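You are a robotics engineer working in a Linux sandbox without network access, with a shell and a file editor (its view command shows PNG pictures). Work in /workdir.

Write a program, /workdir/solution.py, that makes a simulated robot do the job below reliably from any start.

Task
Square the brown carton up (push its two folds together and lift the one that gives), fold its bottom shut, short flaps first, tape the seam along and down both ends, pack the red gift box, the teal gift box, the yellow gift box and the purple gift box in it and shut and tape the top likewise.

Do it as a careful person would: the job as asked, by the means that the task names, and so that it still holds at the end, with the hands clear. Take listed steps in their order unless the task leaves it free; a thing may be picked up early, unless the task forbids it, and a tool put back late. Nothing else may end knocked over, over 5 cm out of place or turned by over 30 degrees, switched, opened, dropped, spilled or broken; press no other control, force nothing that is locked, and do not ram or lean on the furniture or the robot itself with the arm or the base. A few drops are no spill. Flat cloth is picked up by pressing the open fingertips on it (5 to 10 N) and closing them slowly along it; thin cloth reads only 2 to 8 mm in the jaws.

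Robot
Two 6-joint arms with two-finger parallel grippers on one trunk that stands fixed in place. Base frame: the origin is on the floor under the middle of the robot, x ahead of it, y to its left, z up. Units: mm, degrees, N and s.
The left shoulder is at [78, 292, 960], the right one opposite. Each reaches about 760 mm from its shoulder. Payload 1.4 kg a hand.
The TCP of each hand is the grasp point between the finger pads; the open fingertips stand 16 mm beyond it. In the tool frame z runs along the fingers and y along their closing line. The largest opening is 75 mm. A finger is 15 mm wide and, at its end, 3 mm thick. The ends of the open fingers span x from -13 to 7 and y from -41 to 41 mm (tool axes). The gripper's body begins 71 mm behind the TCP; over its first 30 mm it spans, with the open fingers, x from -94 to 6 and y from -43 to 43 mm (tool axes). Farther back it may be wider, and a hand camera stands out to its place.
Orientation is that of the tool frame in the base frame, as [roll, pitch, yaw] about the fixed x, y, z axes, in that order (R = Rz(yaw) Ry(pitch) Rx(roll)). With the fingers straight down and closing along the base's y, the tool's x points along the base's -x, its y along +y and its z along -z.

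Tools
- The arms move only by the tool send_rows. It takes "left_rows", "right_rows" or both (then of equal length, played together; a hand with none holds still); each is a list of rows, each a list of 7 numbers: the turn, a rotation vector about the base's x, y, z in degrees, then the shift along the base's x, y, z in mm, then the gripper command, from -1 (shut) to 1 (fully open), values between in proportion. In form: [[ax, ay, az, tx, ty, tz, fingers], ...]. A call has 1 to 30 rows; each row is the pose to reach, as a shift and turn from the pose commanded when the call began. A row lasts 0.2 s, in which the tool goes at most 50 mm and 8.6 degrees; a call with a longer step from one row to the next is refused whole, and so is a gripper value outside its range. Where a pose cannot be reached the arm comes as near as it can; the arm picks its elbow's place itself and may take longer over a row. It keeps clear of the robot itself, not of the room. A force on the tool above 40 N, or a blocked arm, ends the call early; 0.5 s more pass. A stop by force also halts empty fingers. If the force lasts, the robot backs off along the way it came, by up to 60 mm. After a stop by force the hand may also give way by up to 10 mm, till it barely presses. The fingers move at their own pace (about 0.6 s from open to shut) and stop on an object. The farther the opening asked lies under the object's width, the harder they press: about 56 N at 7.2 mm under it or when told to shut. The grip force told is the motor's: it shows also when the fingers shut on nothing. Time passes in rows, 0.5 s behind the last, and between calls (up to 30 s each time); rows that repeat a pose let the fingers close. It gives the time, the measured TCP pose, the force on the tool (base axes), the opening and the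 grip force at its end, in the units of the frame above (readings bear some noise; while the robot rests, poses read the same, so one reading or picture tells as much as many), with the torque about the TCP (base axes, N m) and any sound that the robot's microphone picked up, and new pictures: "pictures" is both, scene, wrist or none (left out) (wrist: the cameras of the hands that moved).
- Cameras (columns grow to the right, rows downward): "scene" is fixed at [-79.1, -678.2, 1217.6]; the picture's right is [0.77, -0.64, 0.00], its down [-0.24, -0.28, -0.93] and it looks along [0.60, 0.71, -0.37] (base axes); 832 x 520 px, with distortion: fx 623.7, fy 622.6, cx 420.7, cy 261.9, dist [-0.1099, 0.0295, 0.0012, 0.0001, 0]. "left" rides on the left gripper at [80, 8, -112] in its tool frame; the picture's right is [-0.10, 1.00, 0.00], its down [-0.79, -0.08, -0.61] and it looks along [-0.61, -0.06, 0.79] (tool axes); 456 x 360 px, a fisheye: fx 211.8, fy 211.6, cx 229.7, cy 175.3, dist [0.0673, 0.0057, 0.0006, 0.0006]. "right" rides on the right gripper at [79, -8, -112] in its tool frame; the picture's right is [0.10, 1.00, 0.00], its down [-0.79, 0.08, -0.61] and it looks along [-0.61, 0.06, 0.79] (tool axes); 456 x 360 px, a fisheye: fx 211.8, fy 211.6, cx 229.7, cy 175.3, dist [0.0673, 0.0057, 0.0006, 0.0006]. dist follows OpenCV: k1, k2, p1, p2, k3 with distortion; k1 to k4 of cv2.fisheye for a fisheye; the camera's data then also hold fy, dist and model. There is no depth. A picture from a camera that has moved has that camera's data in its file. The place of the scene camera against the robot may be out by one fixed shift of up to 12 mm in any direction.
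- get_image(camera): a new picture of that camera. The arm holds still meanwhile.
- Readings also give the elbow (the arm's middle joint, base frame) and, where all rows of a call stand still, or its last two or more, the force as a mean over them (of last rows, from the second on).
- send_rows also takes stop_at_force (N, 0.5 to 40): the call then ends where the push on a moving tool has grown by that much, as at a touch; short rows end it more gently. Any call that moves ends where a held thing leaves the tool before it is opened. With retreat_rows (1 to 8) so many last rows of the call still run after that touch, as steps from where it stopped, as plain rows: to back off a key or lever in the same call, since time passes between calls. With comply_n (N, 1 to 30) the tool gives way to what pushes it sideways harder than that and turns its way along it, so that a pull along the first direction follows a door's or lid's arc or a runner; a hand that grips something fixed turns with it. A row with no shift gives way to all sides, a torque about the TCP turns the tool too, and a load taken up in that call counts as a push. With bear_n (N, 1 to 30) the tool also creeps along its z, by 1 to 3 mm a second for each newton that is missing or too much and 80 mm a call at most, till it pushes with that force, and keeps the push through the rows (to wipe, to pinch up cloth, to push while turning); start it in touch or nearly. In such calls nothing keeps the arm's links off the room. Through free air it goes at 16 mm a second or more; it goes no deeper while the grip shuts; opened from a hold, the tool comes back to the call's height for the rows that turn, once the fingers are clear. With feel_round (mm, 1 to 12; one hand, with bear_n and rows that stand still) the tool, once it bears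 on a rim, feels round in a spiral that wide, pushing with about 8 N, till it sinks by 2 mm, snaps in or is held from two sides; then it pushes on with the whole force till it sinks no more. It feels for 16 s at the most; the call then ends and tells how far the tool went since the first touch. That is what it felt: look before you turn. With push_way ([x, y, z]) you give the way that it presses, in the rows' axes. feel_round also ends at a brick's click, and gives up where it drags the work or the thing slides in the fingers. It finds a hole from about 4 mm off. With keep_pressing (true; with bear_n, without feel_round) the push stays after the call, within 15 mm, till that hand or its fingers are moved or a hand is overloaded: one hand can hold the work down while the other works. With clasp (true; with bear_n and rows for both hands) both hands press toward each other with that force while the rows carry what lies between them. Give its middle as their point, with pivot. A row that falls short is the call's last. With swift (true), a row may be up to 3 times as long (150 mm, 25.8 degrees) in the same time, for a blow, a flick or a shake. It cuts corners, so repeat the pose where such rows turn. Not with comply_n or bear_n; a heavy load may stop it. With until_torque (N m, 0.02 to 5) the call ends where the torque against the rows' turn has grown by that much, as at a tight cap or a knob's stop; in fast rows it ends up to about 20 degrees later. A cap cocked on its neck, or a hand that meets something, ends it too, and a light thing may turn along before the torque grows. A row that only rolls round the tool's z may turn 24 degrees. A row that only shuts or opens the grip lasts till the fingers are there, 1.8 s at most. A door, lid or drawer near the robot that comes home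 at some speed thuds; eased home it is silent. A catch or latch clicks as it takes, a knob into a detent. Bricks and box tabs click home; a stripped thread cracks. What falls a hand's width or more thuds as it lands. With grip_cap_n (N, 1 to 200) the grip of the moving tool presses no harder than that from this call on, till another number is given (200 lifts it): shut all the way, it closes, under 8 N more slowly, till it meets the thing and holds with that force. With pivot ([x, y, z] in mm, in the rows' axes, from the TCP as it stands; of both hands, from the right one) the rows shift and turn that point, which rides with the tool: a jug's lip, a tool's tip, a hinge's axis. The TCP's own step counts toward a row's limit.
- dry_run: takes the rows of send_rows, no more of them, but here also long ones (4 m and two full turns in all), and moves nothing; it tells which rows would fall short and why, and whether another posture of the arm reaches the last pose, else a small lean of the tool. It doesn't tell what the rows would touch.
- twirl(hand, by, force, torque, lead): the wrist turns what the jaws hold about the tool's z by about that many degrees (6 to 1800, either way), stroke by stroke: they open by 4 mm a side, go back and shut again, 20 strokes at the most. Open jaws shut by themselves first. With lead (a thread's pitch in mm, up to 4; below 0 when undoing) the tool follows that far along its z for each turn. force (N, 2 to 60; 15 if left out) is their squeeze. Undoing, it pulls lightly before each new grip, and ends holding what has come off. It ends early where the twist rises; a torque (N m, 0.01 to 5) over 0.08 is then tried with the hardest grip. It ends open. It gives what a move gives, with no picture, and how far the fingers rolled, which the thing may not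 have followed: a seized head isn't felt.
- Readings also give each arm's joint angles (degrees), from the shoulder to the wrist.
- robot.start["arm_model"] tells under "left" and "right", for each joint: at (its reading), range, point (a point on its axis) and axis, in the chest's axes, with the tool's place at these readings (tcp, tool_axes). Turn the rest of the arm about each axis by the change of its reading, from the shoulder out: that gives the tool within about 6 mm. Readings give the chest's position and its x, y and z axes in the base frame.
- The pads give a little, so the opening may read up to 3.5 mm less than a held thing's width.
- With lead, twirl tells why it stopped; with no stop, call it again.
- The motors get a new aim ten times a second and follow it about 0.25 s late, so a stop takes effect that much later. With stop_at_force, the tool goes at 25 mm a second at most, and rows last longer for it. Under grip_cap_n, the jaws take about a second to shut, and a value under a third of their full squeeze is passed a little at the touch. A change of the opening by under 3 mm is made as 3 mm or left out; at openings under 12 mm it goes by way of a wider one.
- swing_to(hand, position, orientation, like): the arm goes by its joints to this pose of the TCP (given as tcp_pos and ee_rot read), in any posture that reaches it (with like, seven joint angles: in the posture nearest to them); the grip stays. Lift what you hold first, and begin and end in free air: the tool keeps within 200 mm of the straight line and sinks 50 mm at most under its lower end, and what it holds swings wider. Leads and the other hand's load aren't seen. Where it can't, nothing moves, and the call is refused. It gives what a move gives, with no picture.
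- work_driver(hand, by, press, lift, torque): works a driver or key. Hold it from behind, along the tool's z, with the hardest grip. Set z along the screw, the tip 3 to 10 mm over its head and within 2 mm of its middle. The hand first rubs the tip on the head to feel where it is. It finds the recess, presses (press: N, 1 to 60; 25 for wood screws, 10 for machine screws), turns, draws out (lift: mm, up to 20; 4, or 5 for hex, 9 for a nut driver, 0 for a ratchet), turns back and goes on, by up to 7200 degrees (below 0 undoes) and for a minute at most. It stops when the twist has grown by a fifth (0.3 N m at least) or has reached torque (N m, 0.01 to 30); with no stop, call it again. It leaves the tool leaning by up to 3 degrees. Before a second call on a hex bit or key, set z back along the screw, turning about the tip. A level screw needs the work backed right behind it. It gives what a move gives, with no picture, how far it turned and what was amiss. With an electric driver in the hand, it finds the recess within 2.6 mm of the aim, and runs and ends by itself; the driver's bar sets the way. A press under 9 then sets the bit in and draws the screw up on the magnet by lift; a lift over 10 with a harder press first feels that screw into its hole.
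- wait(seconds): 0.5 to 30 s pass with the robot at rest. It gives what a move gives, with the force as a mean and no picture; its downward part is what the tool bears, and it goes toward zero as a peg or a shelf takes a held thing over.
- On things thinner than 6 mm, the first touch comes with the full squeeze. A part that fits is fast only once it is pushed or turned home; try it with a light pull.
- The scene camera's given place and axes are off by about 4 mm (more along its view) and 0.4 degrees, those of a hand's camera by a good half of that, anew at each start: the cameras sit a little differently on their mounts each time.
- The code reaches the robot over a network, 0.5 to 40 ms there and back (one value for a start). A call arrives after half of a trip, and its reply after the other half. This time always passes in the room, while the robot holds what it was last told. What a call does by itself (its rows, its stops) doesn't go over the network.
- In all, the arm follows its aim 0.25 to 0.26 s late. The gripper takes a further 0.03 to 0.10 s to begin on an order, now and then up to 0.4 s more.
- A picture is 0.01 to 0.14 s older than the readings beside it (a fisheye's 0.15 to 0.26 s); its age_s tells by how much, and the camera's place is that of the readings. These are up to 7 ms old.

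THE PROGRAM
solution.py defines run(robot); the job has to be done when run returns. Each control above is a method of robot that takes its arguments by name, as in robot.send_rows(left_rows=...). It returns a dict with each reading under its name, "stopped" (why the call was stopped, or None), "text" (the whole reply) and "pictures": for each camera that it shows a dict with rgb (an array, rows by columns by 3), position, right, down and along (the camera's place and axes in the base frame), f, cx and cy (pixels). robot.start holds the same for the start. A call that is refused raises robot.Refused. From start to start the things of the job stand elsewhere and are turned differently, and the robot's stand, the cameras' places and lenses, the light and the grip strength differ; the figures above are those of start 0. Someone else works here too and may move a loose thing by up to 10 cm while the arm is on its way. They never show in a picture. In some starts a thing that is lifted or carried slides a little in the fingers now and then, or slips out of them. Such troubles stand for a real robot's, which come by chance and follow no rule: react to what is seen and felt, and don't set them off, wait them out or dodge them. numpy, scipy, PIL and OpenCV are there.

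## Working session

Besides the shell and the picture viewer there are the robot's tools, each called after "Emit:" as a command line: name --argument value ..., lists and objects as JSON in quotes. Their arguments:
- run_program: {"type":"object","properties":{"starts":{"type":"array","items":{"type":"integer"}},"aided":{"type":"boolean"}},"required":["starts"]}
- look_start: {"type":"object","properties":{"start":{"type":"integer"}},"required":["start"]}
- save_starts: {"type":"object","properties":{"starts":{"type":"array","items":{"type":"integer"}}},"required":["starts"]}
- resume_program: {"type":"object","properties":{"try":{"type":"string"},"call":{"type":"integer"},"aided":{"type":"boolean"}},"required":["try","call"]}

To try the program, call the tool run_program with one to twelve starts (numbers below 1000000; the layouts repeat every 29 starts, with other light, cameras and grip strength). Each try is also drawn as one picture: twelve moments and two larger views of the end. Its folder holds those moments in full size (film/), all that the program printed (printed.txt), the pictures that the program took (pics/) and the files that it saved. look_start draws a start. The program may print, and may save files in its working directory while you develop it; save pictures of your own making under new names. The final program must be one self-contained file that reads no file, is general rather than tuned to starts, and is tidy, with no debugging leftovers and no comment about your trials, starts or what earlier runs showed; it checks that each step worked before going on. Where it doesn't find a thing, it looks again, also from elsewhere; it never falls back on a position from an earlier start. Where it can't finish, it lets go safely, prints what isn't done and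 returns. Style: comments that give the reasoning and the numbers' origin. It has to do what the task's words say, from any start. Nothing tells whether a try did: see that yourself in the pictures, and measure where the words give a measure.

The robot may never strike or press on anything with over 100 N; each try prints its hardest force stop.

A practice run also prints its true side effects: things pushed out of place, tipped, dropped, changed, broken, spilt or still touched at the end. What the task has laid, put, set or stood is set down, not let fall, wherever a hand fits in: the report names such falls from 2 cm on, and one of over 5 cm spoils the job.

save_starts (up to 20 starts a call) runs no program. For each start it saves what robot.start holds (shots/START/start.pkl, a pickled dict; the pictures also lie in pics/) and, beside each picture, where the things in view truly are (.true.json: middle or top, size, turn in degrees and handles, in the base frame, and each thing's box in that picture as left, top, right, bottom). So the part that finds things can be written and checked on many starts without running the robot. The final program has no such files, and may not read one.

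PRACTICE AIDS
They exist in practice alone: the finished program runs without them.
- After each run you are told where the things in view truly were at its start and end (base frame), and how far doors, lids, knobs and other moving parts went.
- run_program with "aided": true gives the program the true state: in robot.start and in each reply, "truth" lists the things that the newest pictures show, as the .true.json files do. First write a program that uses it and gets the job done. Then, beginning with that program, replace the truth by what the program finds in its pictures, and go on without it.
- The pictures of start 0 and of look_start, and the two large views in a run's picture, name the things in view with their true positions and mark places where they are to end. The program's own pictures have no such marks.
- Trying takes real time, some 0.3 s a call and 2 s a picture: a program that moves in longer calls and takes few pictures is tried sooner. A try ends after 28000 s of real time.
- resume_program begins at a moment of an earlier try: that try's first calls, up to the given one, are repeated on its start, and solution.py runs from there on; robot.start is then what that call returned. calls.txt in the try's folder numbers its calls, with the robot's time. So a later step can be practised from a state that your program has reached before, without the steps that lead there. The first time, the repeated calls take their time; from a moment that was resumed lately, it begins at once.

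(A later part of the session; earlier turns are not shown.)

```bash
cd /workdir; ls; ls dev | head -100; wc -l src/*
```

```text
dev
pics
runs
shots
solution.py
src
start0
__pycache__
all.py
all.txt
base.py
build.py
cal_13.pkl
cal_20.pkl
calfit.py
calfit2.py
col.py
crop.py
e1.py
ed.py
em.py
em2.py
em3.py
em4.py
end.py
exp.py
exp_main.py
exp_plate.py
exp_self.py
f.sh
fake.py
g.sh
gs.py
gs2.py
gs3.py
gs4.py
gunkin.py
harness.py
job.py
kin.py
l.sh
lay.py
layouts.pkl
layouts.py
lib.py
m0.png
m1.png
m2.png
map.py
mont.py
obs_065_start18.pkl
obs_065_start20.pkl
obs_066_start4.pkl
ov.py
overlay.py
pic.py
pk.py
plan.py
prof.py
rig0.py
rig1.py
s.sh
snap
snap.py
some.py
some2.py
src_v1
src_v2
src_v3
src_v4
src_v5
st
states
sv.py
t.sh
t1.py
t10.py
t11.py
t12.py
t13.py
t14.py
t15.py
t16.py
t17.py
t18.py
t19.py
t2.py
t20.py
t21.py
t22.py
t23.py
t3.py
t4.py
t5.py
t6.py
t7.py
t8.py
t9.py
top.py
truecam.py
vw.py
w.py
wide.py
z.png
   323 src/a_geometry.py
   288 src/b_motion.py
   140 src/c_things.py
   301 src/d_vision.py
   284 src/e_eyes.py
   988 src/f_steps.py
  2324 total
```

```bash
cd /workdir; cat src/a_geometry.py src/b_motion.py
```

```text
from collections import Counter, namedtuple
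from functools import lru_cache, partial
from itertools import product

import cv2
import numpy as np
from scipy.optimize import least_squares  # DEV
from scipy.spatial.transform import Rotation

# ---------------------------------------------------------------- geometry (mm, degrees, N)

X, Y, Z = np.eye(3)
ZERO = np.zeros(3)
TABLE = 740.0


class Trouble(Exception):
    """A step did not go as planned."""


def sind(a):
    return np.sin(np.radians(a))


def cosd(a):
    return np.cos(np.radians(a))


def norm(v):
    return np.linalg.norm(v, axis=-1)


def unit(v):
    v = np.asarray(v, float)
    return v / norm(v)[..., None]


def wrap(a, period=360):
    return (a + period / 2) % period - period / 2


def angle(a, b):
    return np.degrees(np.arccos(np.clip((unit(a) * unit(b)).sum(-1), -1, 1)))


def heading(v):
    return np.degrees(np.arctan2(v[1], v[0]))


def turn(rotvec):
    return Rotation.from_rotvec(rotvec, degrees=True).as_matrix()


def rotvec(R):
    return Rotation.from_matrix(R).as_rotvec(degrees=True)


def about(axis, a):
    """Turn about the base's axis number 0, 1 or 2; a may be an array."""
    i, j = (axis + 1) % 3, (axis + 2) % 3
    R = np.zeros(np.shape(a) + (3, 3))
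    R[..., axis, axis] = 1
    R[..., i, i] = R[..., j, j] = cosd(a)
    R[..., j, i], R[..., i, j] = sind(a), -sind(a)
    return R


def yawed(a):
    return about(2, a)


def frame(z, x):
    """The orientation with this z axis whose x axis comes nearest to x."""
    z = unit(z)
    x = unit(x - z * np.dot(x, z))
    return np.array([x, np.cross(z, x), z]).T


def between(a, b, f):
    return a + (b - a) * f


def ease(f):
    f = np.clip(f, 0, 1)
    return f * f * (3 - 2 * f)


def shortfall(value, want):
    return np.maximum(0, want - value) ** 2


class Guess:
    """Numbers to be fitted to pictures, believed to lie within `spread` of where they start."""

    def __init__(self, value, spread):
        self.value, self.mean, self.spread = (np.array(v, float) for v in (value, value, spread))


class Block:
    """A cuboid, for keeping clear of things."""

    def __init__(self, centre, axes, size):
        self.centre, self.axes, self.half = np.array(centre, float), axes, np.array(size) / 2
        self.top = self.centre[2] + np.abs(axes[2]) @ self.half

    def distance(self, columns):
        centre, axes, half = (v.astype(columns.dtype) for v in (self.centre, self.axes, self.half))
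        d = np.abs(axes.T @ (columns - centre[:, None])) - half[:, None]
        return np.sqrt((np.maximum(d, 0) ** 2).sum(0)) + np.minimum(d.max(0), 0)


# ---------------------------------------------------------------- the arms' model

# Links and ranges as robot.start["arm_model"] gives them; its third joint is a dummy.
SIDE = {"left": -1, "right": 1}
OTHER = {"left": "right", "right": "left"}
LOW = np.array([-148, -88, 20, -88, 2, -118.0])  # the elbow is straight at 14
HIGH = np.array([173, 118, 175, 88, 178, 118.0])
UPPER_ARM, FOREARM, WRIST = np.array([0, 0, 264.0]), np.array([-60, 0, 245.0]), np.array([0.25, 0, 74.26])
HAND = np.array([44, 0, 166.0])  # from the last joint to the TCP
TIP = np.array([0, 0, 16.0])
DOWN = np.diag([-1.0, 1, -1])

# The motors are springs (N m per radian: their torque over their lag). Behind the motors, unseen by
# the readings, the gears give way (degrees per N m) and have play (degrees), as the cameras show.
STIFFNESS = np.array([80, 80, 80, 10, 10, 10.0])
GIVE = np.array([0.057, 0.057, 0.057, 0.4, 0.4, 0.4])
PLAY = np.array([0, 0, 0, 0.13, 0.16, 0])


@lru_cache
def hand_balls(h, opening):
    """The hand as balls (x, y, z, radius) in the tool frame, fingertips first.

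    The fingers are wedges with a hollow -x side that thicken from 3 to 25 mm; then come the
    gripper's plate, its motor, and the camera on its bracket."""
    balls = []
    for z, back, thick in ((13, -6, 3), (4, -12, 4), (-6, -19, 7), (-16, -27, 10), (-29, -37, 16), (-42, -50, 22), (-57, -78, 25)):
        r = max(thick / 2, 3)
        across = np.linspace(back, 6 - r, int((6 - r - back) / max(1.3 * r, 7)) + 1 + (z < 10))
        balls += [(x, s * (opening + thick) / 2, z, r) for x in across for s in (-1, 1)]
    balls += [(x, y, -78, 11) for x in (-84, -64, -44, -24, -4) for y in (-34, 0, 34)] + [(-82, 0, -96, 14)]
    balls += [(-44, 0, z, 31) for z in (-108, -137, -166)]
    balls += [(5, 0, -130, 12), (30, 0, -135, 12), (55, 0, -135, 12), (86, -8 * SIDE[h], -120, 20)]
    return np.array(balls, float)


TIPS, FINGERS = 12, len(hand_balls("left", 0)) - 23  # balls of the last 25 mm, and of the whole fingers


def clearance(balls, blocks, enough=60.0):
    """Least distance of each set of balls from the blocks, up to `enough`."""
    flat = balls.reshape(-1, 4).T.astype(np.float32)
    least = np.full(flat.shape[1], enough, np.float32)
    for block in blocks:
        close = np.flatnonzero(flat[2] - flat[3] < block.top + enough)
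        least[close] = np.minimum(least[close], block.distance(flat[:3, close]) - flat[3, close])
    return least.reshape(balls.shape[:-1]).min(-1).astype(float)


def dots(points):
    """Points as balls of no size."""
    return np.concatenate([points, np.zeros(points.shape[:-1] + (1,))], -1)


def floor_room(points, blocks):
    """Least distance of each set of points on the table from the blocks, of which even a thin board counts as a wall."""
    return clearance(dots(points), [Block(b.centre, b.axes, 2 * b.half + 200 * (b.axes[2, 2] > 0.99) * Z) for b in blocks])


def gap(a, b):
    """Least distance between two bodies; the thin fingertips are left out."""
    if a.ndim > b.ndim and a.size > 40000:  # in parts, to save memory
        return np.concatenate([gap(part, b) for part in np.array_split(a, 2)])
    a, b = (v[..., v.reshape(-1, *v.shape[-2:])[0, :, 3] >= 5, :] for v in (a, b))
    a, b = ((v - [400, 0, 950, 0]).astype(np.float32) for v in (a, b))
    square = a[..., :3] @ np.swapaxes(-2 * b[..., :3], -1, -2)
    square += (a[..., :, None, :3] ** 2).sum(-1) + 1
    square += (b[..., None, :, :3] ** 2).sum(-1)
    return ((np.sqrt(square) - a[..., :, None, 3]).min(-2) - b[..., 3]).min(-1).astype(float)


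def spread_orientations():
    """Tool orientations 5 degrees apart in direction (down to slightly up) and 12 in roll."""
    k = np.arange(900) + 0.5
    z, a = k / 720 - 1, k * 137.508
    directions = np.c_[np.sqrt(1 - z * z) * cosd(a), np.sqrt(1 - z * z) * sind(a), z]
    return np.concatenate([frame(d, np.array([-1, 0, -1.01])) @ yawed(np.arange(0, 360, 12)) for d in directions])


ORIENTATIONS = spread_orientations()
JITTER = turn(np.random.default_rng(0).normal(0, 3.5, (200, 3)) * (np.arange(200) > 0)[:, None])

# A place on a planned path: where the tool point is, how the hand has turned since the path's
# start, and the blocks to keep clear of there: all of the hand, and all but its fingers.
Stop = namedtuple("Stop", "at turn blocks near opening", defaults=(np.eye(3), (), (), 0))
Choice = namedtuple("Choice", "R cost room balls variant")


class Arm:
    """An arm's kinematics. `mounting` is its shoulder's shift, and its tilt about x and y."""

    def __init__(self, hand, tilt=0.0):
        self.hand, self.side = hand, SIDE[hand]
        self.mounting = Guess([0, 0, 0, 0, tilt], [4, 4, 5, 0.5, 0.6])
        self.offset = Guess(np.zeros(6), [0.8, 0.8, 0.8, 3.5, 1.5, 3.5])  # true joint angles minus readings

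    def shoulder(self):
        """Its place and axes. A shift makes up for the wrist's offset: the TCP is never read far wrong."""
        *shift, roll, pitch = self.mounting.value
        return np.array([60 + 4.4 * self.offset.value[3], -300.0 * self.side, 960]) + shift, about(0, roll) @ about(1, pitch)

    def chain(self, q):
        """For joint angles (..., 6): points on the joints, their axes, the TCP and its orientation."""
        s, (origin, tilt) = self.side, self.shoulder()
        base = tilt @ yawed(s * q[..., 0])
        upper, fore, wrist = (base @ about(1, q[..., 1:k].sum(-1)) for k in (2, 3, 4))
        R = wrist @ about(0, s * (q[..., 4] - 90)) @ yawed(s * q[..., 5])
        links = [0 * base[..., 0], 20.26 * base[..., 0], upper @ UPPER_ARM, fore @ FOREARM, wrist @ WRIST, 0 * base[..., 0]]
        points = origin + np.cumsum(np.stack(links, -2), -2)
        axes = np.stack([s * base[..., 2]] + [base[..., 1]] * 3 + [s * wrist[..., 0], s * R[..., 2]], -2)
        return points, axes, points[..., 5, :] + R @ HAND, R

    def forward(self, q):
        return self.chain(q)[2:]

    def inverse(self, p, R):
        """Joint angles for TCP poses, and how far they stay from the limits (below 0: out of reach)."""
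        s, (origin, tilt) = self.side, self.shoulder()
        c = (p - R @ HAND - origin) @ tilt
        swing = np.degrees(np.arctan2(c[..., 1], c[..., 0]))
        M = yawed(-swing) @ tilt.T @ R
        pitch = wrap(np.degrees(np.arctan2(M[..., 0, 2], M[..., 2, 2])) - 110) + 110
        w = about(1, pitch) @ WRIST
        out, up = np.hypot(c[..., 0], c[..., 1]) - 20.26 - w[..., 0], c[..., 2] - w[..., 2]
        a, b, d = norm(UPPER_ARM), norm(FOREARM), np.hypot(out, up)
        bend = np.arccos(np.clip((d * d - a * a - b * b) / (2 * a * b), -1, 1))
        lift = np.degrees(np.arctan2(out, up) - np.arctan2(b * np.sin(bend), a + b * np.cos(bend)))
        elbow = np.degrees(bend + np.arctan2(-FOREARM[0], FOREARM[2]))
        lean = -np.degrees(np.arcsin(np.clip(M[..., 1, 2], -1, 1)))
        roll = np.degrees(np.arctan2(M[..., 1, 0], M[..., 1, 1]))
        q = np.stack([s * swing, lift, elbow, pitch - lift - elbow, 90 + s * lean, s * roll], -1)
        read = q - self.offset.value
        return q, np.minimum(np.minimum(read - LOW, HIGH - read).min(-1), (a + b - d) / 2)

    def jacobian(self, q, point):
        """Motion of a tool point (m) and turn of the tool per radian of each joint, one joint a row."""
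        points, axes, p, R = self.chain(q)
        return np.hstack([np.cross(axes, p + R @ point - points) / 1000, axes])

    def beyond(self, q, torque=0):
        """How far the joints stand beyond their readings while the motors add this torque."""
        points, axes, p, R = self.chain(q)
        weights = ((2, (points[1] + points[2]) / 2, 11.8), (3, (points[2] + points[3]) / 2, 9.8), (5, points[4], 4.9), (6, p + R @ [-35, 0, -110], 7.8))
        load = sum(np.cross(axes, points - centre)[:, 2] * weight / 1000 * (np.arange(6) < k) for k, centre, weight in weights) - torque
        return self.offset.value + GIVE * load + PLAY * np.tanh(load / 0.03)

    def body(self, q, opening=0, held=()):
        """Hand, held thing and arm as balls (..., n, 4) in the base frame."""
        points, axes, p, R = self.chain(q)
        hand = np.vstack([hand_balls(self.hand, opening), *held])
        _, root, elbow, wrist, last, _ = np.moveaxis(points, -2, 0)
        motor = self.side * axes[..., 4, :]
        housing = elbow + 0.09 * (wrist - elbow) + 0.175 * np.cross(wrist - elbow, axes[..., 1, :])  # the forearm sets out from beside the elbow
        arm = [last - 72 * motor, last - 40 * motor, (last + wrist) / 2]
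        arm += [between(wrist, housing, f) for f in np.arange(6) / 5] + [between(elbow, root, f) for f in (0, 0.25, 0.5)]
        centres = np.concatenate([p[..., None, :] + hand[:, :3] @ np.swapaxes(R, -1, -2), np.stack(arm, -2)], -2)
        radii = np.r_[hand[:, 3], 35, 33, 46, 52, 39, 39, 39, 39, 80, 62, 38, 38]  # the room that dry_run asks for between the arms
        return np.concatenate([centres, np.broadcast_to(radii[:, None], centres.shape[:-1] + (1,))], -1)

    def rank(self, stops, prefer, among=ORIENTATIONS, point=TIP, opening=0, want=12, other=None, keep=800):
        """Orientations for a path, best first: liked by prefer, well in reach and clear of things."""
        cost = prefer(among)
        among, cost = among[cost < cost.min() + 200], cost[cost < cost.min() + 200]
        solved = [self.inverse(s.at - s.turn @ among @ point, s.turn @ among) for s in stops]
        margin = np.min([m for _, m in solved], 0)
        cost = cost + shortfall(margin, 16) / 15 + 5 * shortfall(margin, 7)
        best = np.argsort(cost)[:keep]
        balls = np.stack([self.body(q[best], s.opening or opening) for s, (q, _) in zip(stops, solved)], 1)
        room = np.min([np.minimum(clearance(balls[:, k, TIPS:], s.blocks), clearance(balls[:, k, FINGERS:], s.near))
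                       for k, s in enumerate(stops)], 0)
        if other is not None:
            room = np.minimum(room, gap(balls, other).min(1) - 12)
        cost = cost[best] + shortfall(room, want) / 8
        order = np.argsort(cost)
        if WHY[0]: why(self, stops, among[best][order][0], point, opening, cost[order[0]])  # DEV
        return Choice(among[best][order], cost[order], np.minimum(room, margin[best] - 4)[order], balls[order], np.zeros(len(order)))

    def choose(self, stops, prefer, **options):
        """The best orientation, sought more finely, and its room."""
        rough = self.rank(stops, prefer, **options)
        fine = self.rank(stops, prefer, **dict(options, among=JITTER @ rough.R[0]))
        note('choose', self.hand, fine.cost[0], fine.room[0], fine.R[0].T[[0, 2]].round(2).tolist())  # DEV
        return fine.R[0], fine.room[0]


TOLD = {h: Arm(h) for h in SIDE}  # the arms as the robot itself reckons them


def merged(rankings):
    """One ranking from {variant of the path: its ranking}."""
    fields = [np.concatenate(f) for f in zip(*(r._replace(variant=r.variant + v) for v, r in rankings.items()))]
    order = np.argsort(fields[1])
    return Choice(*(f[order] for f in fields))


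def choose_both(left, right, want=28):
    """From two rankings over paths played together, the best pair that keeps the arms apart."""
    best, tried = (np.inf,), []
    for j, cost in enumerate(right.cost):
        count = np.searchsorted(left.cost, min(best[0] - cost, left.cost[0] + 60))
        if not count or len(tried) == 25:
            break
        if all(right.variant[j] != right.variant[k] or norm(rotvec(right.R[j] @ right.R[k].T)) > 11 for k in tried):
            tried.append(j)
            apart = gap(left.balls[:count], right.balls[j]).min(1)
            total = left.cost[:count] + cost + shortfall(apart, want) / 8
            best = min(best, (total.min(), total.argmin(), j, apart[total.argmin()]))
    _, i, j, apart = best
    note('both', best, left.room[i], right.room[j], left.variant[i], right.variant[j], left.R[i].T[[0, 2]].round(2).tolist(), right.R[j].T[[0, 2]].round(2).tolist())  # DEV
    if min(left.room[i], right.room[j], apart - 12) < -3:
        raise Trouble("the two hands find no room to work together")
    return {"left": left.R[i], "right": right.R[j]}, {"left": left.variant[i], "right": right.variant[j]}
# ---------------------------------------------------------------- moving the arms

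# Where a hand is to be: its tool point `point` at `at`, turned as R, with the jaws `opening` mm
# apart (None: as they are), pushing with `force`.
< truncated lines 328-330 >
...ght", defaults=(ZERO, 0.0))
NOTHING = Held(0, np.zeros((0, 4)))
PLATE = Block((50, 0, 865), np.eye(3), (250, 870, 90))  # it carries the arms
ROOM = [Block((700, 0, TABLE - 100), np.eye(3), (1000, 3000, 200)), PLATE,
        Block((400, 530, 1000), np.eye(3), (2000, 200, 2000))]  # the room's left wall
MAX_LAG = (84, 16.5)  # a hand that trails its aim by over 100 mm or 20 degrees counts as blocked


def together(moments):
    """[{hand: way}, ...] -> {hand: [way, ...]}"""
    return {h: [m[h] for m in moments] for h in moments[0]}


class Arms:
    """Moves the hands in true coordinates.

    The joints are springs, so a push is made by aiming each joint beyond its place by torque over
    stiffness. What friction and sag leave over is learnt from the readings as the move goes on."""

    def __init__(self, robot):
        self.robot, self.reply = robot, robot.start
        self.model = {h: Arm(h, tilt=-1.2) for h in SIDE}
        self.nudge = {h: ZERO for h in SIDE}  # true place minus the model's, from a close look in this posture
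        self.opening = {h: self.reply[h + "_opening"] for h in SIDE}
        self.heard = ""
        self.sent, self.way, self.learnt, self.held = {}, {}, {}, dict.fromkeys(SIDE, NOTHING)
        for h in SIDE:
            self.take_stock(h)

    def __getitem__(self, h):
        return self.model[h]

    def reading(self, h):
        R = Rotation.from_euler("xyz", self.reply[h + "_ee_rot"], degrees=True).as_matrix()
        return TOLD[h].inverse(np.array(self.reply[h + "_tcp_pos"]), R)[0]

    def joints(self, h):
        read, way = self.reading(h), self.way[h]
        q = read + self[h].beyond(read, self.torque(h, read, way.point, way.force))
        q[0] -= 0.15 * np.tanh((self.sent[h][0] - read[0]) / 0.2)  # no weight takes up the first joint's play
        return q

    def pose(self, h):
        p, R = self[h].forward(self.joints(h))
        return p + self.nudge[h], R

    def at(self, h):
        p, R = self.pose(h)
        return p + R @ self.way[h].point

    def width(self, h):
        return self.reply[h + "_opening"]

    def body(self, h, q=None, opening=None):
        return self[h].body(self.joints(h) if q is None else q, self.width(h) if opening is None else opening, [self.held[h].balls])

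    def solve(self, h, way):
        return self[h].inverse(way.at - way.R @ way.point - self.nudge[h], way.R)

    def take_stock(self, h):
        self.sent[h], self.learnt[h], self.way[h] = self.reading(h), np.zeros(6), Way(ZERO, DOWN)
        self.way[h] = Way(*self.pose(h), point=ZERO)

    def torque(self, h, q, point, force):
        held = self.held[h]
        return self[h].jacobian(q, point)[:, :3] @ force + self[h].jacobian(q, held.centre)[:, 2] * held.weight

    def push(self, h):
        """The force with which the tool point presses, from the joints' lag, weighted by their friction."""
        q, point = self.joints(h), self.way[h].point
        torque = np.radians(self.sent[h] - self.reading(h)) * STIFFNESS - self.torque(h, q, point, ZERO)
        return np.linalg.lstsq(self[h].jacobian(q, point)[:, :3] / STIFFNESS[:, None], torque / STIFFNESS, rcond=None)[0]

    def command(self, h, way):
        q, margin = self.solve(h, way)
        if margin < -8:
            raise Trouble(f"a place is out of the {h} hand's reach")
        torque = self.torque(h, q, way.point, way.force)
        lag = np.degrees(torque / STIFFNESS) + self.learnt[h]
        twist = np.radians(lag) @ self[h].jacobian(q, ZERO)
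        lag /= max(1, norm(twist[:3]) * 1000 / MAX_LAG[0], np.degrees(norm(twist[3:])) / MAX_LAG[1])
        return np.clip(q - self[h].beyond(q, torque) + lag, LOW + 1, HIGH - 1)

    def take(self, reply):
        self.reply = reply
        self.heard += str(reply.get("heard", ""))
        self.log()  # DEV

    def listen(self):
        """The sounds since this was last asked."""
        heard, self.heard = self.heard, ""
        return heard

    def lost(self, h):
        return self.width(h) < 0.6 * self.held[h].width - 1

    def play(self, tracks, **options):
        """Send {hand: rows of six joint angles and the opening}."""
        for first in range(0, max(map(len, tracks.values())), 30):
            rows = {}
            for h, track in tracks.items():
                part = track[first:first + 30]
                (p0, R0), (p, R) = TOLD[h].forward(self.sent[h]), TOLD[h].forward(part[:, :6])
                rows[h + "_rows"] = np.c_[rotvec(R @ R0.T), p - p0, np.clip(part[:, 6] / 37.5 - 1, -1, 1)].tolist()
                self.sent[h], self.opening[h] = part[-1, :6], part[-1, 6]
            self.take(self.robot.send_rows(**rows, pictures="none", **options))
            reason = self.reply["stopped"] or next((key for key in self.reply if "out of reach" in key), None)
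            if reason:
                note('CUT', reason, self.reply.get(reason))  # DEV
                self.regain()
                raise Trouble(f"a move was cut short: {reason}")
            if any(map(self.lost, SIDE)):
                raise Trouble("a thing has slipped out of the fingers")

    def regain(self):
        """Rows count from the robot's own aim, which a stop changes; swing_to sets it to a known one."""
        for h in SIDE:
            self.take_stock(h)
        for h in SIDE:
            p, R = TOLD[h].forward(self.sent[h])
            try:
                self.take(self.robot.swing_to(hand=h, position=p.tolist(), like=np.insert(self.sent[h], 2, 0).tolist(),
                                              orientation=Rotation.from_matrix(R).as_euler("xyz", degrees=True).tolist()))
            except self.robot.Refused:
                continue

    def rows_between(self, h, a, b, pace):
        (p0, R0), (p1, R1) = TOLD[h].forward(a), TOLD[h].forward(b)
        return int(max(norm(p1 - p0) / pace, norm(rotvec(R1 @ R0.T)) / min(pace / 2, 6.5), np.abs(b - a).max() / 9)) + 1

    def go(self, paths, pace=15, learn=0.0, free=None, slack=14, dwell=1, **options):
        """Straight moves through {hand: way or list of ways}, `pace` mm a row.

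        Afterwards the share `learn` of the miss is added to later aims, except along free[hand],
        the direction in which the thing touched sets the place. Friction alone leaves some 5 mm:
        a miss of over `slack` means that something is in the way."""
        paths = {h: [w] if isinstance(w, Way) else w for h, w in paths.items()}
        tracks = {h: [] for h in paths}
        last = {h: self.sent[h] for h in paths}
        for goals in zip(*paths.values()):
            goals = dict(zip(paths, goals))
            count = max(self.rows_between(h, last[h], self.command(h, w), pace) for h, w in goals.items())
            for h, b in goals.items():
                a = self.way[h]
                a = a._replace(at=a.at + a.R @ (b.point - a.point), point=b.point)
                jump, spin = last[h] - self.command(h, a), rotvec(b.R @ a.R.T)
                if b.opening is not None:
                    self.opening[h] = b.opening
                for f in np.arange(1, count + 1) / count:
                    way = b._replace(at=a.at + f * (b.at - a.at), R=turn(f * spin) @ a.R, force=a.force + f * (b.force - a.force))
                    last[h] = self.command(h, way) + (1 - f) * jump
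                    tracks[h].append([*last[h], self.opening[h]])
                self.way[h] = b
        self.play({h: np.array(t + t[-1:] * dwell) for h, t in tracks.items()}, **options)
        for h in paths if learn else ():
            way, normal = self.way[h], (free or {}).get(h, ZERO)
            miss = way.at - self.at(h)
            miss = miss - normal * (miss @ normal)
            ahead = unit(way.force + 1e-9) * min(0, miss @ unit(way.force + 1e-9)) * way.force.any()  # what is pushed gave way early
            missed(h, norm(miss - ahead), slack)  # DEV
            if norm(miss - ahead) > slack:
                raise Trouble(f"something is in the {h} hand's way")
            miss = np.r_[miss / 1000, np.radians(rotvec(way.R @ self.pose(h)[1].T))]
            step = np.linalg.solve(self[h].jacobian(self.joints(h), way.point).T, miss)
            self.learnt[h] = np.clip(self.learnt[h] + learn * np.degrees(step), -9, 9)

    def settle(self, paths, within=2.0, **options):
        """Go, and correct until the hands are where they should be."""
        for _ in range(3):
            self.go(paths, learn=0.85, **options)
            paths = {h: self.way[h] for h in paths}
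            if max(norm(w.at - self.at(h)) for h, w in paths.items()) < within:
                break

    def grip(self, ways, widths, force):
        """Shut the jaws, and make sure that what they have is as thick as it should be."""
        self.go({h: w._replace(opening=0) for h, w in ways.items()}, dwell=9, grip_cap_n=force)
        note('grip', [self.width(h) for h in ways])  # DEV
        if not all(widths[0] < self.width(h) < widths[1] for h in ways):
            raise Trouble("a grip has missed")

    def back_off(self, h, blocks, most):
        """Draw a hand away from what it touches, by the way that leaves it the most room."""
        way, other = self.way[h], self.body(OTHER[h])

        def room(goal):
            q, margins = zip(*(self.solve(h, way._replace(at=between(way.at, goal, f))) for f in (0.3, 0.6, 1)))
            balls = self.body(h, np.array(q))
            return clearance(balls, blocks).sum() - shortfall(gap(balls, other), 30).sum() / 5 - 10 * shortfall(min(margins), 2)

        directions = [unit(between(Z, aside, f) + 1e-6) for aside in (-way.R[:, 2], -SIDE[h] * Y) for f in (0, 0.5, 1)]
        self.go({h: way._replace(at=max((way.at + d * most * f for f in (0.2, 0.6, 1) for d in directions), key=room))}, pace=10)

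    def rise(self, blocks):
        """Lift both hands together till they are clear of the blocks: straight up, or by the shoulder where the arm can't do that."""
        paths = {h: [self.way[h]] for h in SIDE}
        for _ in range(8):
            joints = {h: self.solve(h, path[-1])[0] for h, path in paths.items()}
            if min(clearance(self.body(h, q), blocks) for h, q in joints.items()) > 15:
                break
            for h, path in paths.items():
                way = path[-1]._replace(at=path[-1].at + 22 * Z)
                p, R = self[h].forward(joints[h] - [0, 3, 0, 0, 0, 0])
                path.append(way if self.solve(h, way)[1] > 4 else Way(p + self.nudge[h], R, point=ZERO))
        self.go(paths, pace=12)

    def relax(self, *hands):
        for h in hands or SIDE:
            self.learnt[h] = np.zeros(6)

    def wait(self, seconds):
        self.take(self.robot.wait(seconds=seconds))

    def route(self, h, a, b, opening, blocks, other):
        """A path in joint space by two random via points: (cost, least room, its joints)."""
        rng, f = np.random.default_rng(0), np.linspace(0, 1, 9)[1:, None]

        def judge(vias):
            knots = np.concatenate([np.broadcast_to(a, vias[:, :1].shape), vias, np.broadcast_to(b, vias[:, :1].shape)], 1)
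            q = (knots[:, :-1, None] + f * np.diff(knots, axis=1)[:, :, None]).reshape(len(vias), -1, 6)
            balls = self.body(h, q, opening)
            room = np.minimum(clearance(balls, blocks), gap(balls, other) - 10)
            stride = np.abs(np.diff(knots, axis=1) * [1, 1, 1, 0.6, 0.6, 0.5]).max(-1)
            cost = ((shortfall(room, 30) / 60 + shortfall(room, 8) + 1) * np.repeat(stride + 3, 8, 1)).sum(1)
            k = cost.argmin()
            return cost[k], room[k].min(), vias[k], knots[k], room[k]

        straight = a + np.outer([1 / 3, 2 / 3], b - a)
        raised = [np.array([a, b]) + [0, -lift, 0, 0, 0, 0] for lift in (6, 12, 20, 30)]
        best = judge(straight[None])
        if best[1] < 25:
            best = judge(np.clip([straight, *raised], LOW + 4, HIGH - 4))
            for spread in (16, 12, 8, 6, 4, 25, 12, 6):
                if spread == 25 and best[1] > 8:
                    break
                noise = rng.normal(0, spread, (40, 2, 6)) * (np.arange(40) > 0)[:, None, None]
                best = judge(np.clip(best[2] + noise, LOW + 4, HIGH - 4))
        return best[0], best[1] - min(max(best[4][-1], 0), self.room(h, a, opening, blocks, other), 6), best[3]

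    def room(self, h, q, opening, blocks, other):
        balls = self.body(h, q, opening)
        return min(clearance(balls, blocks), gap(balls, other) - 10)

    def travel(self, goals, blocks, pace=42):
        """Free moves to {hand: way} that keep clear of the blocks and of the other arm."""
        self.relax(*goals)
        self.nudge.update(dict.fromkeys(goals, ZERO))
        start = {h: self.joints(h) for h in SIDE}
        end = {h: np.clip(self.solve(h, w)[0], LOW + 2, HIGH - 2) for h, w in goals.items()}
        wide = {h: self.width(h) if w.opening is None else w.opening for h, w in goals.items()}
        plans = []
        for order in {tuple(goals), tuple(goals)[::-1]} if len(goals) > 1 else [tuple(goals)]:
            now, plan = dict(start), {}
            for h in order:
                plan[h] = self.route(h, start[h], end[h], wide[h], blocks, self.body(OTHER[h], now[OTHER[h]]))
                now[h] = end[h]
            plans.append(plan)
        plan = min(plans, key=lambda p: (sum(r[0] for r in p.values()), tuple(p)))
        note('travel', {h: (round(r[0]), round(r[1])) for h, r in plan.items()})  # DEV
        if min(r[1] for r in plan.values()) < -4:
            raise Trouble("no free way for the hands")
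        tracks = {}
        for h, (_, _, knots) in plan.items():
            self.way[h] = goals[h]
            knots = [self.sent[h]] + [self.command(h, Way(*self[h].forward(q), point=ZERO)) for q in (*knots[1:3], end[h])]
            legs = [np.linspace(a, b, self.rows_along(h, a, b, pace) + 1)[1:] for a, b in zip(knots, knots[1:])]
            opening = self.opening[h] if goals[h].opening is None else goals[h].opening
            tracks[h] = np.vstack(knots[:1] * (3 if opening < self.opening[h] - 5 else 0) + legs + [knots[-1]])  # jaws shut before they set off
            tracks[h] = np.c_[tracks[h], np.full(len(tracks[h]), opening)]
        if len(tracks) == 2:  # both at once where that keeps them apart too
            count = max(map(len, tracks.values()))
            both = {h: t[np.minimum(np.arange(count), len(t) - 1)] for h, t in tracks.items()}
            apart = gap(*(self.body(h, t[:, :6] + self[h].offset.value, wide[h]) for h, t in both.items()))
            if apart.min() > min(40, apart[0] - 1, apart[-1] - 1):
                return self.play(both)
        for h, track in tracks.items():
            self.play({h: track})

    def rows_along(self, h, a, b, pace):
        p, R = TOLD[h].forward(np.linspace(a, b, 9))
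        spin = norm(rotvec(R[1:] @ np.swapaxes(R[:-1], 1, 2))).max()
        return int(8 * max(norm(np.diff(p, axis=0)).max() / pace, spin / min(pace / 4, 8))) + 1
```

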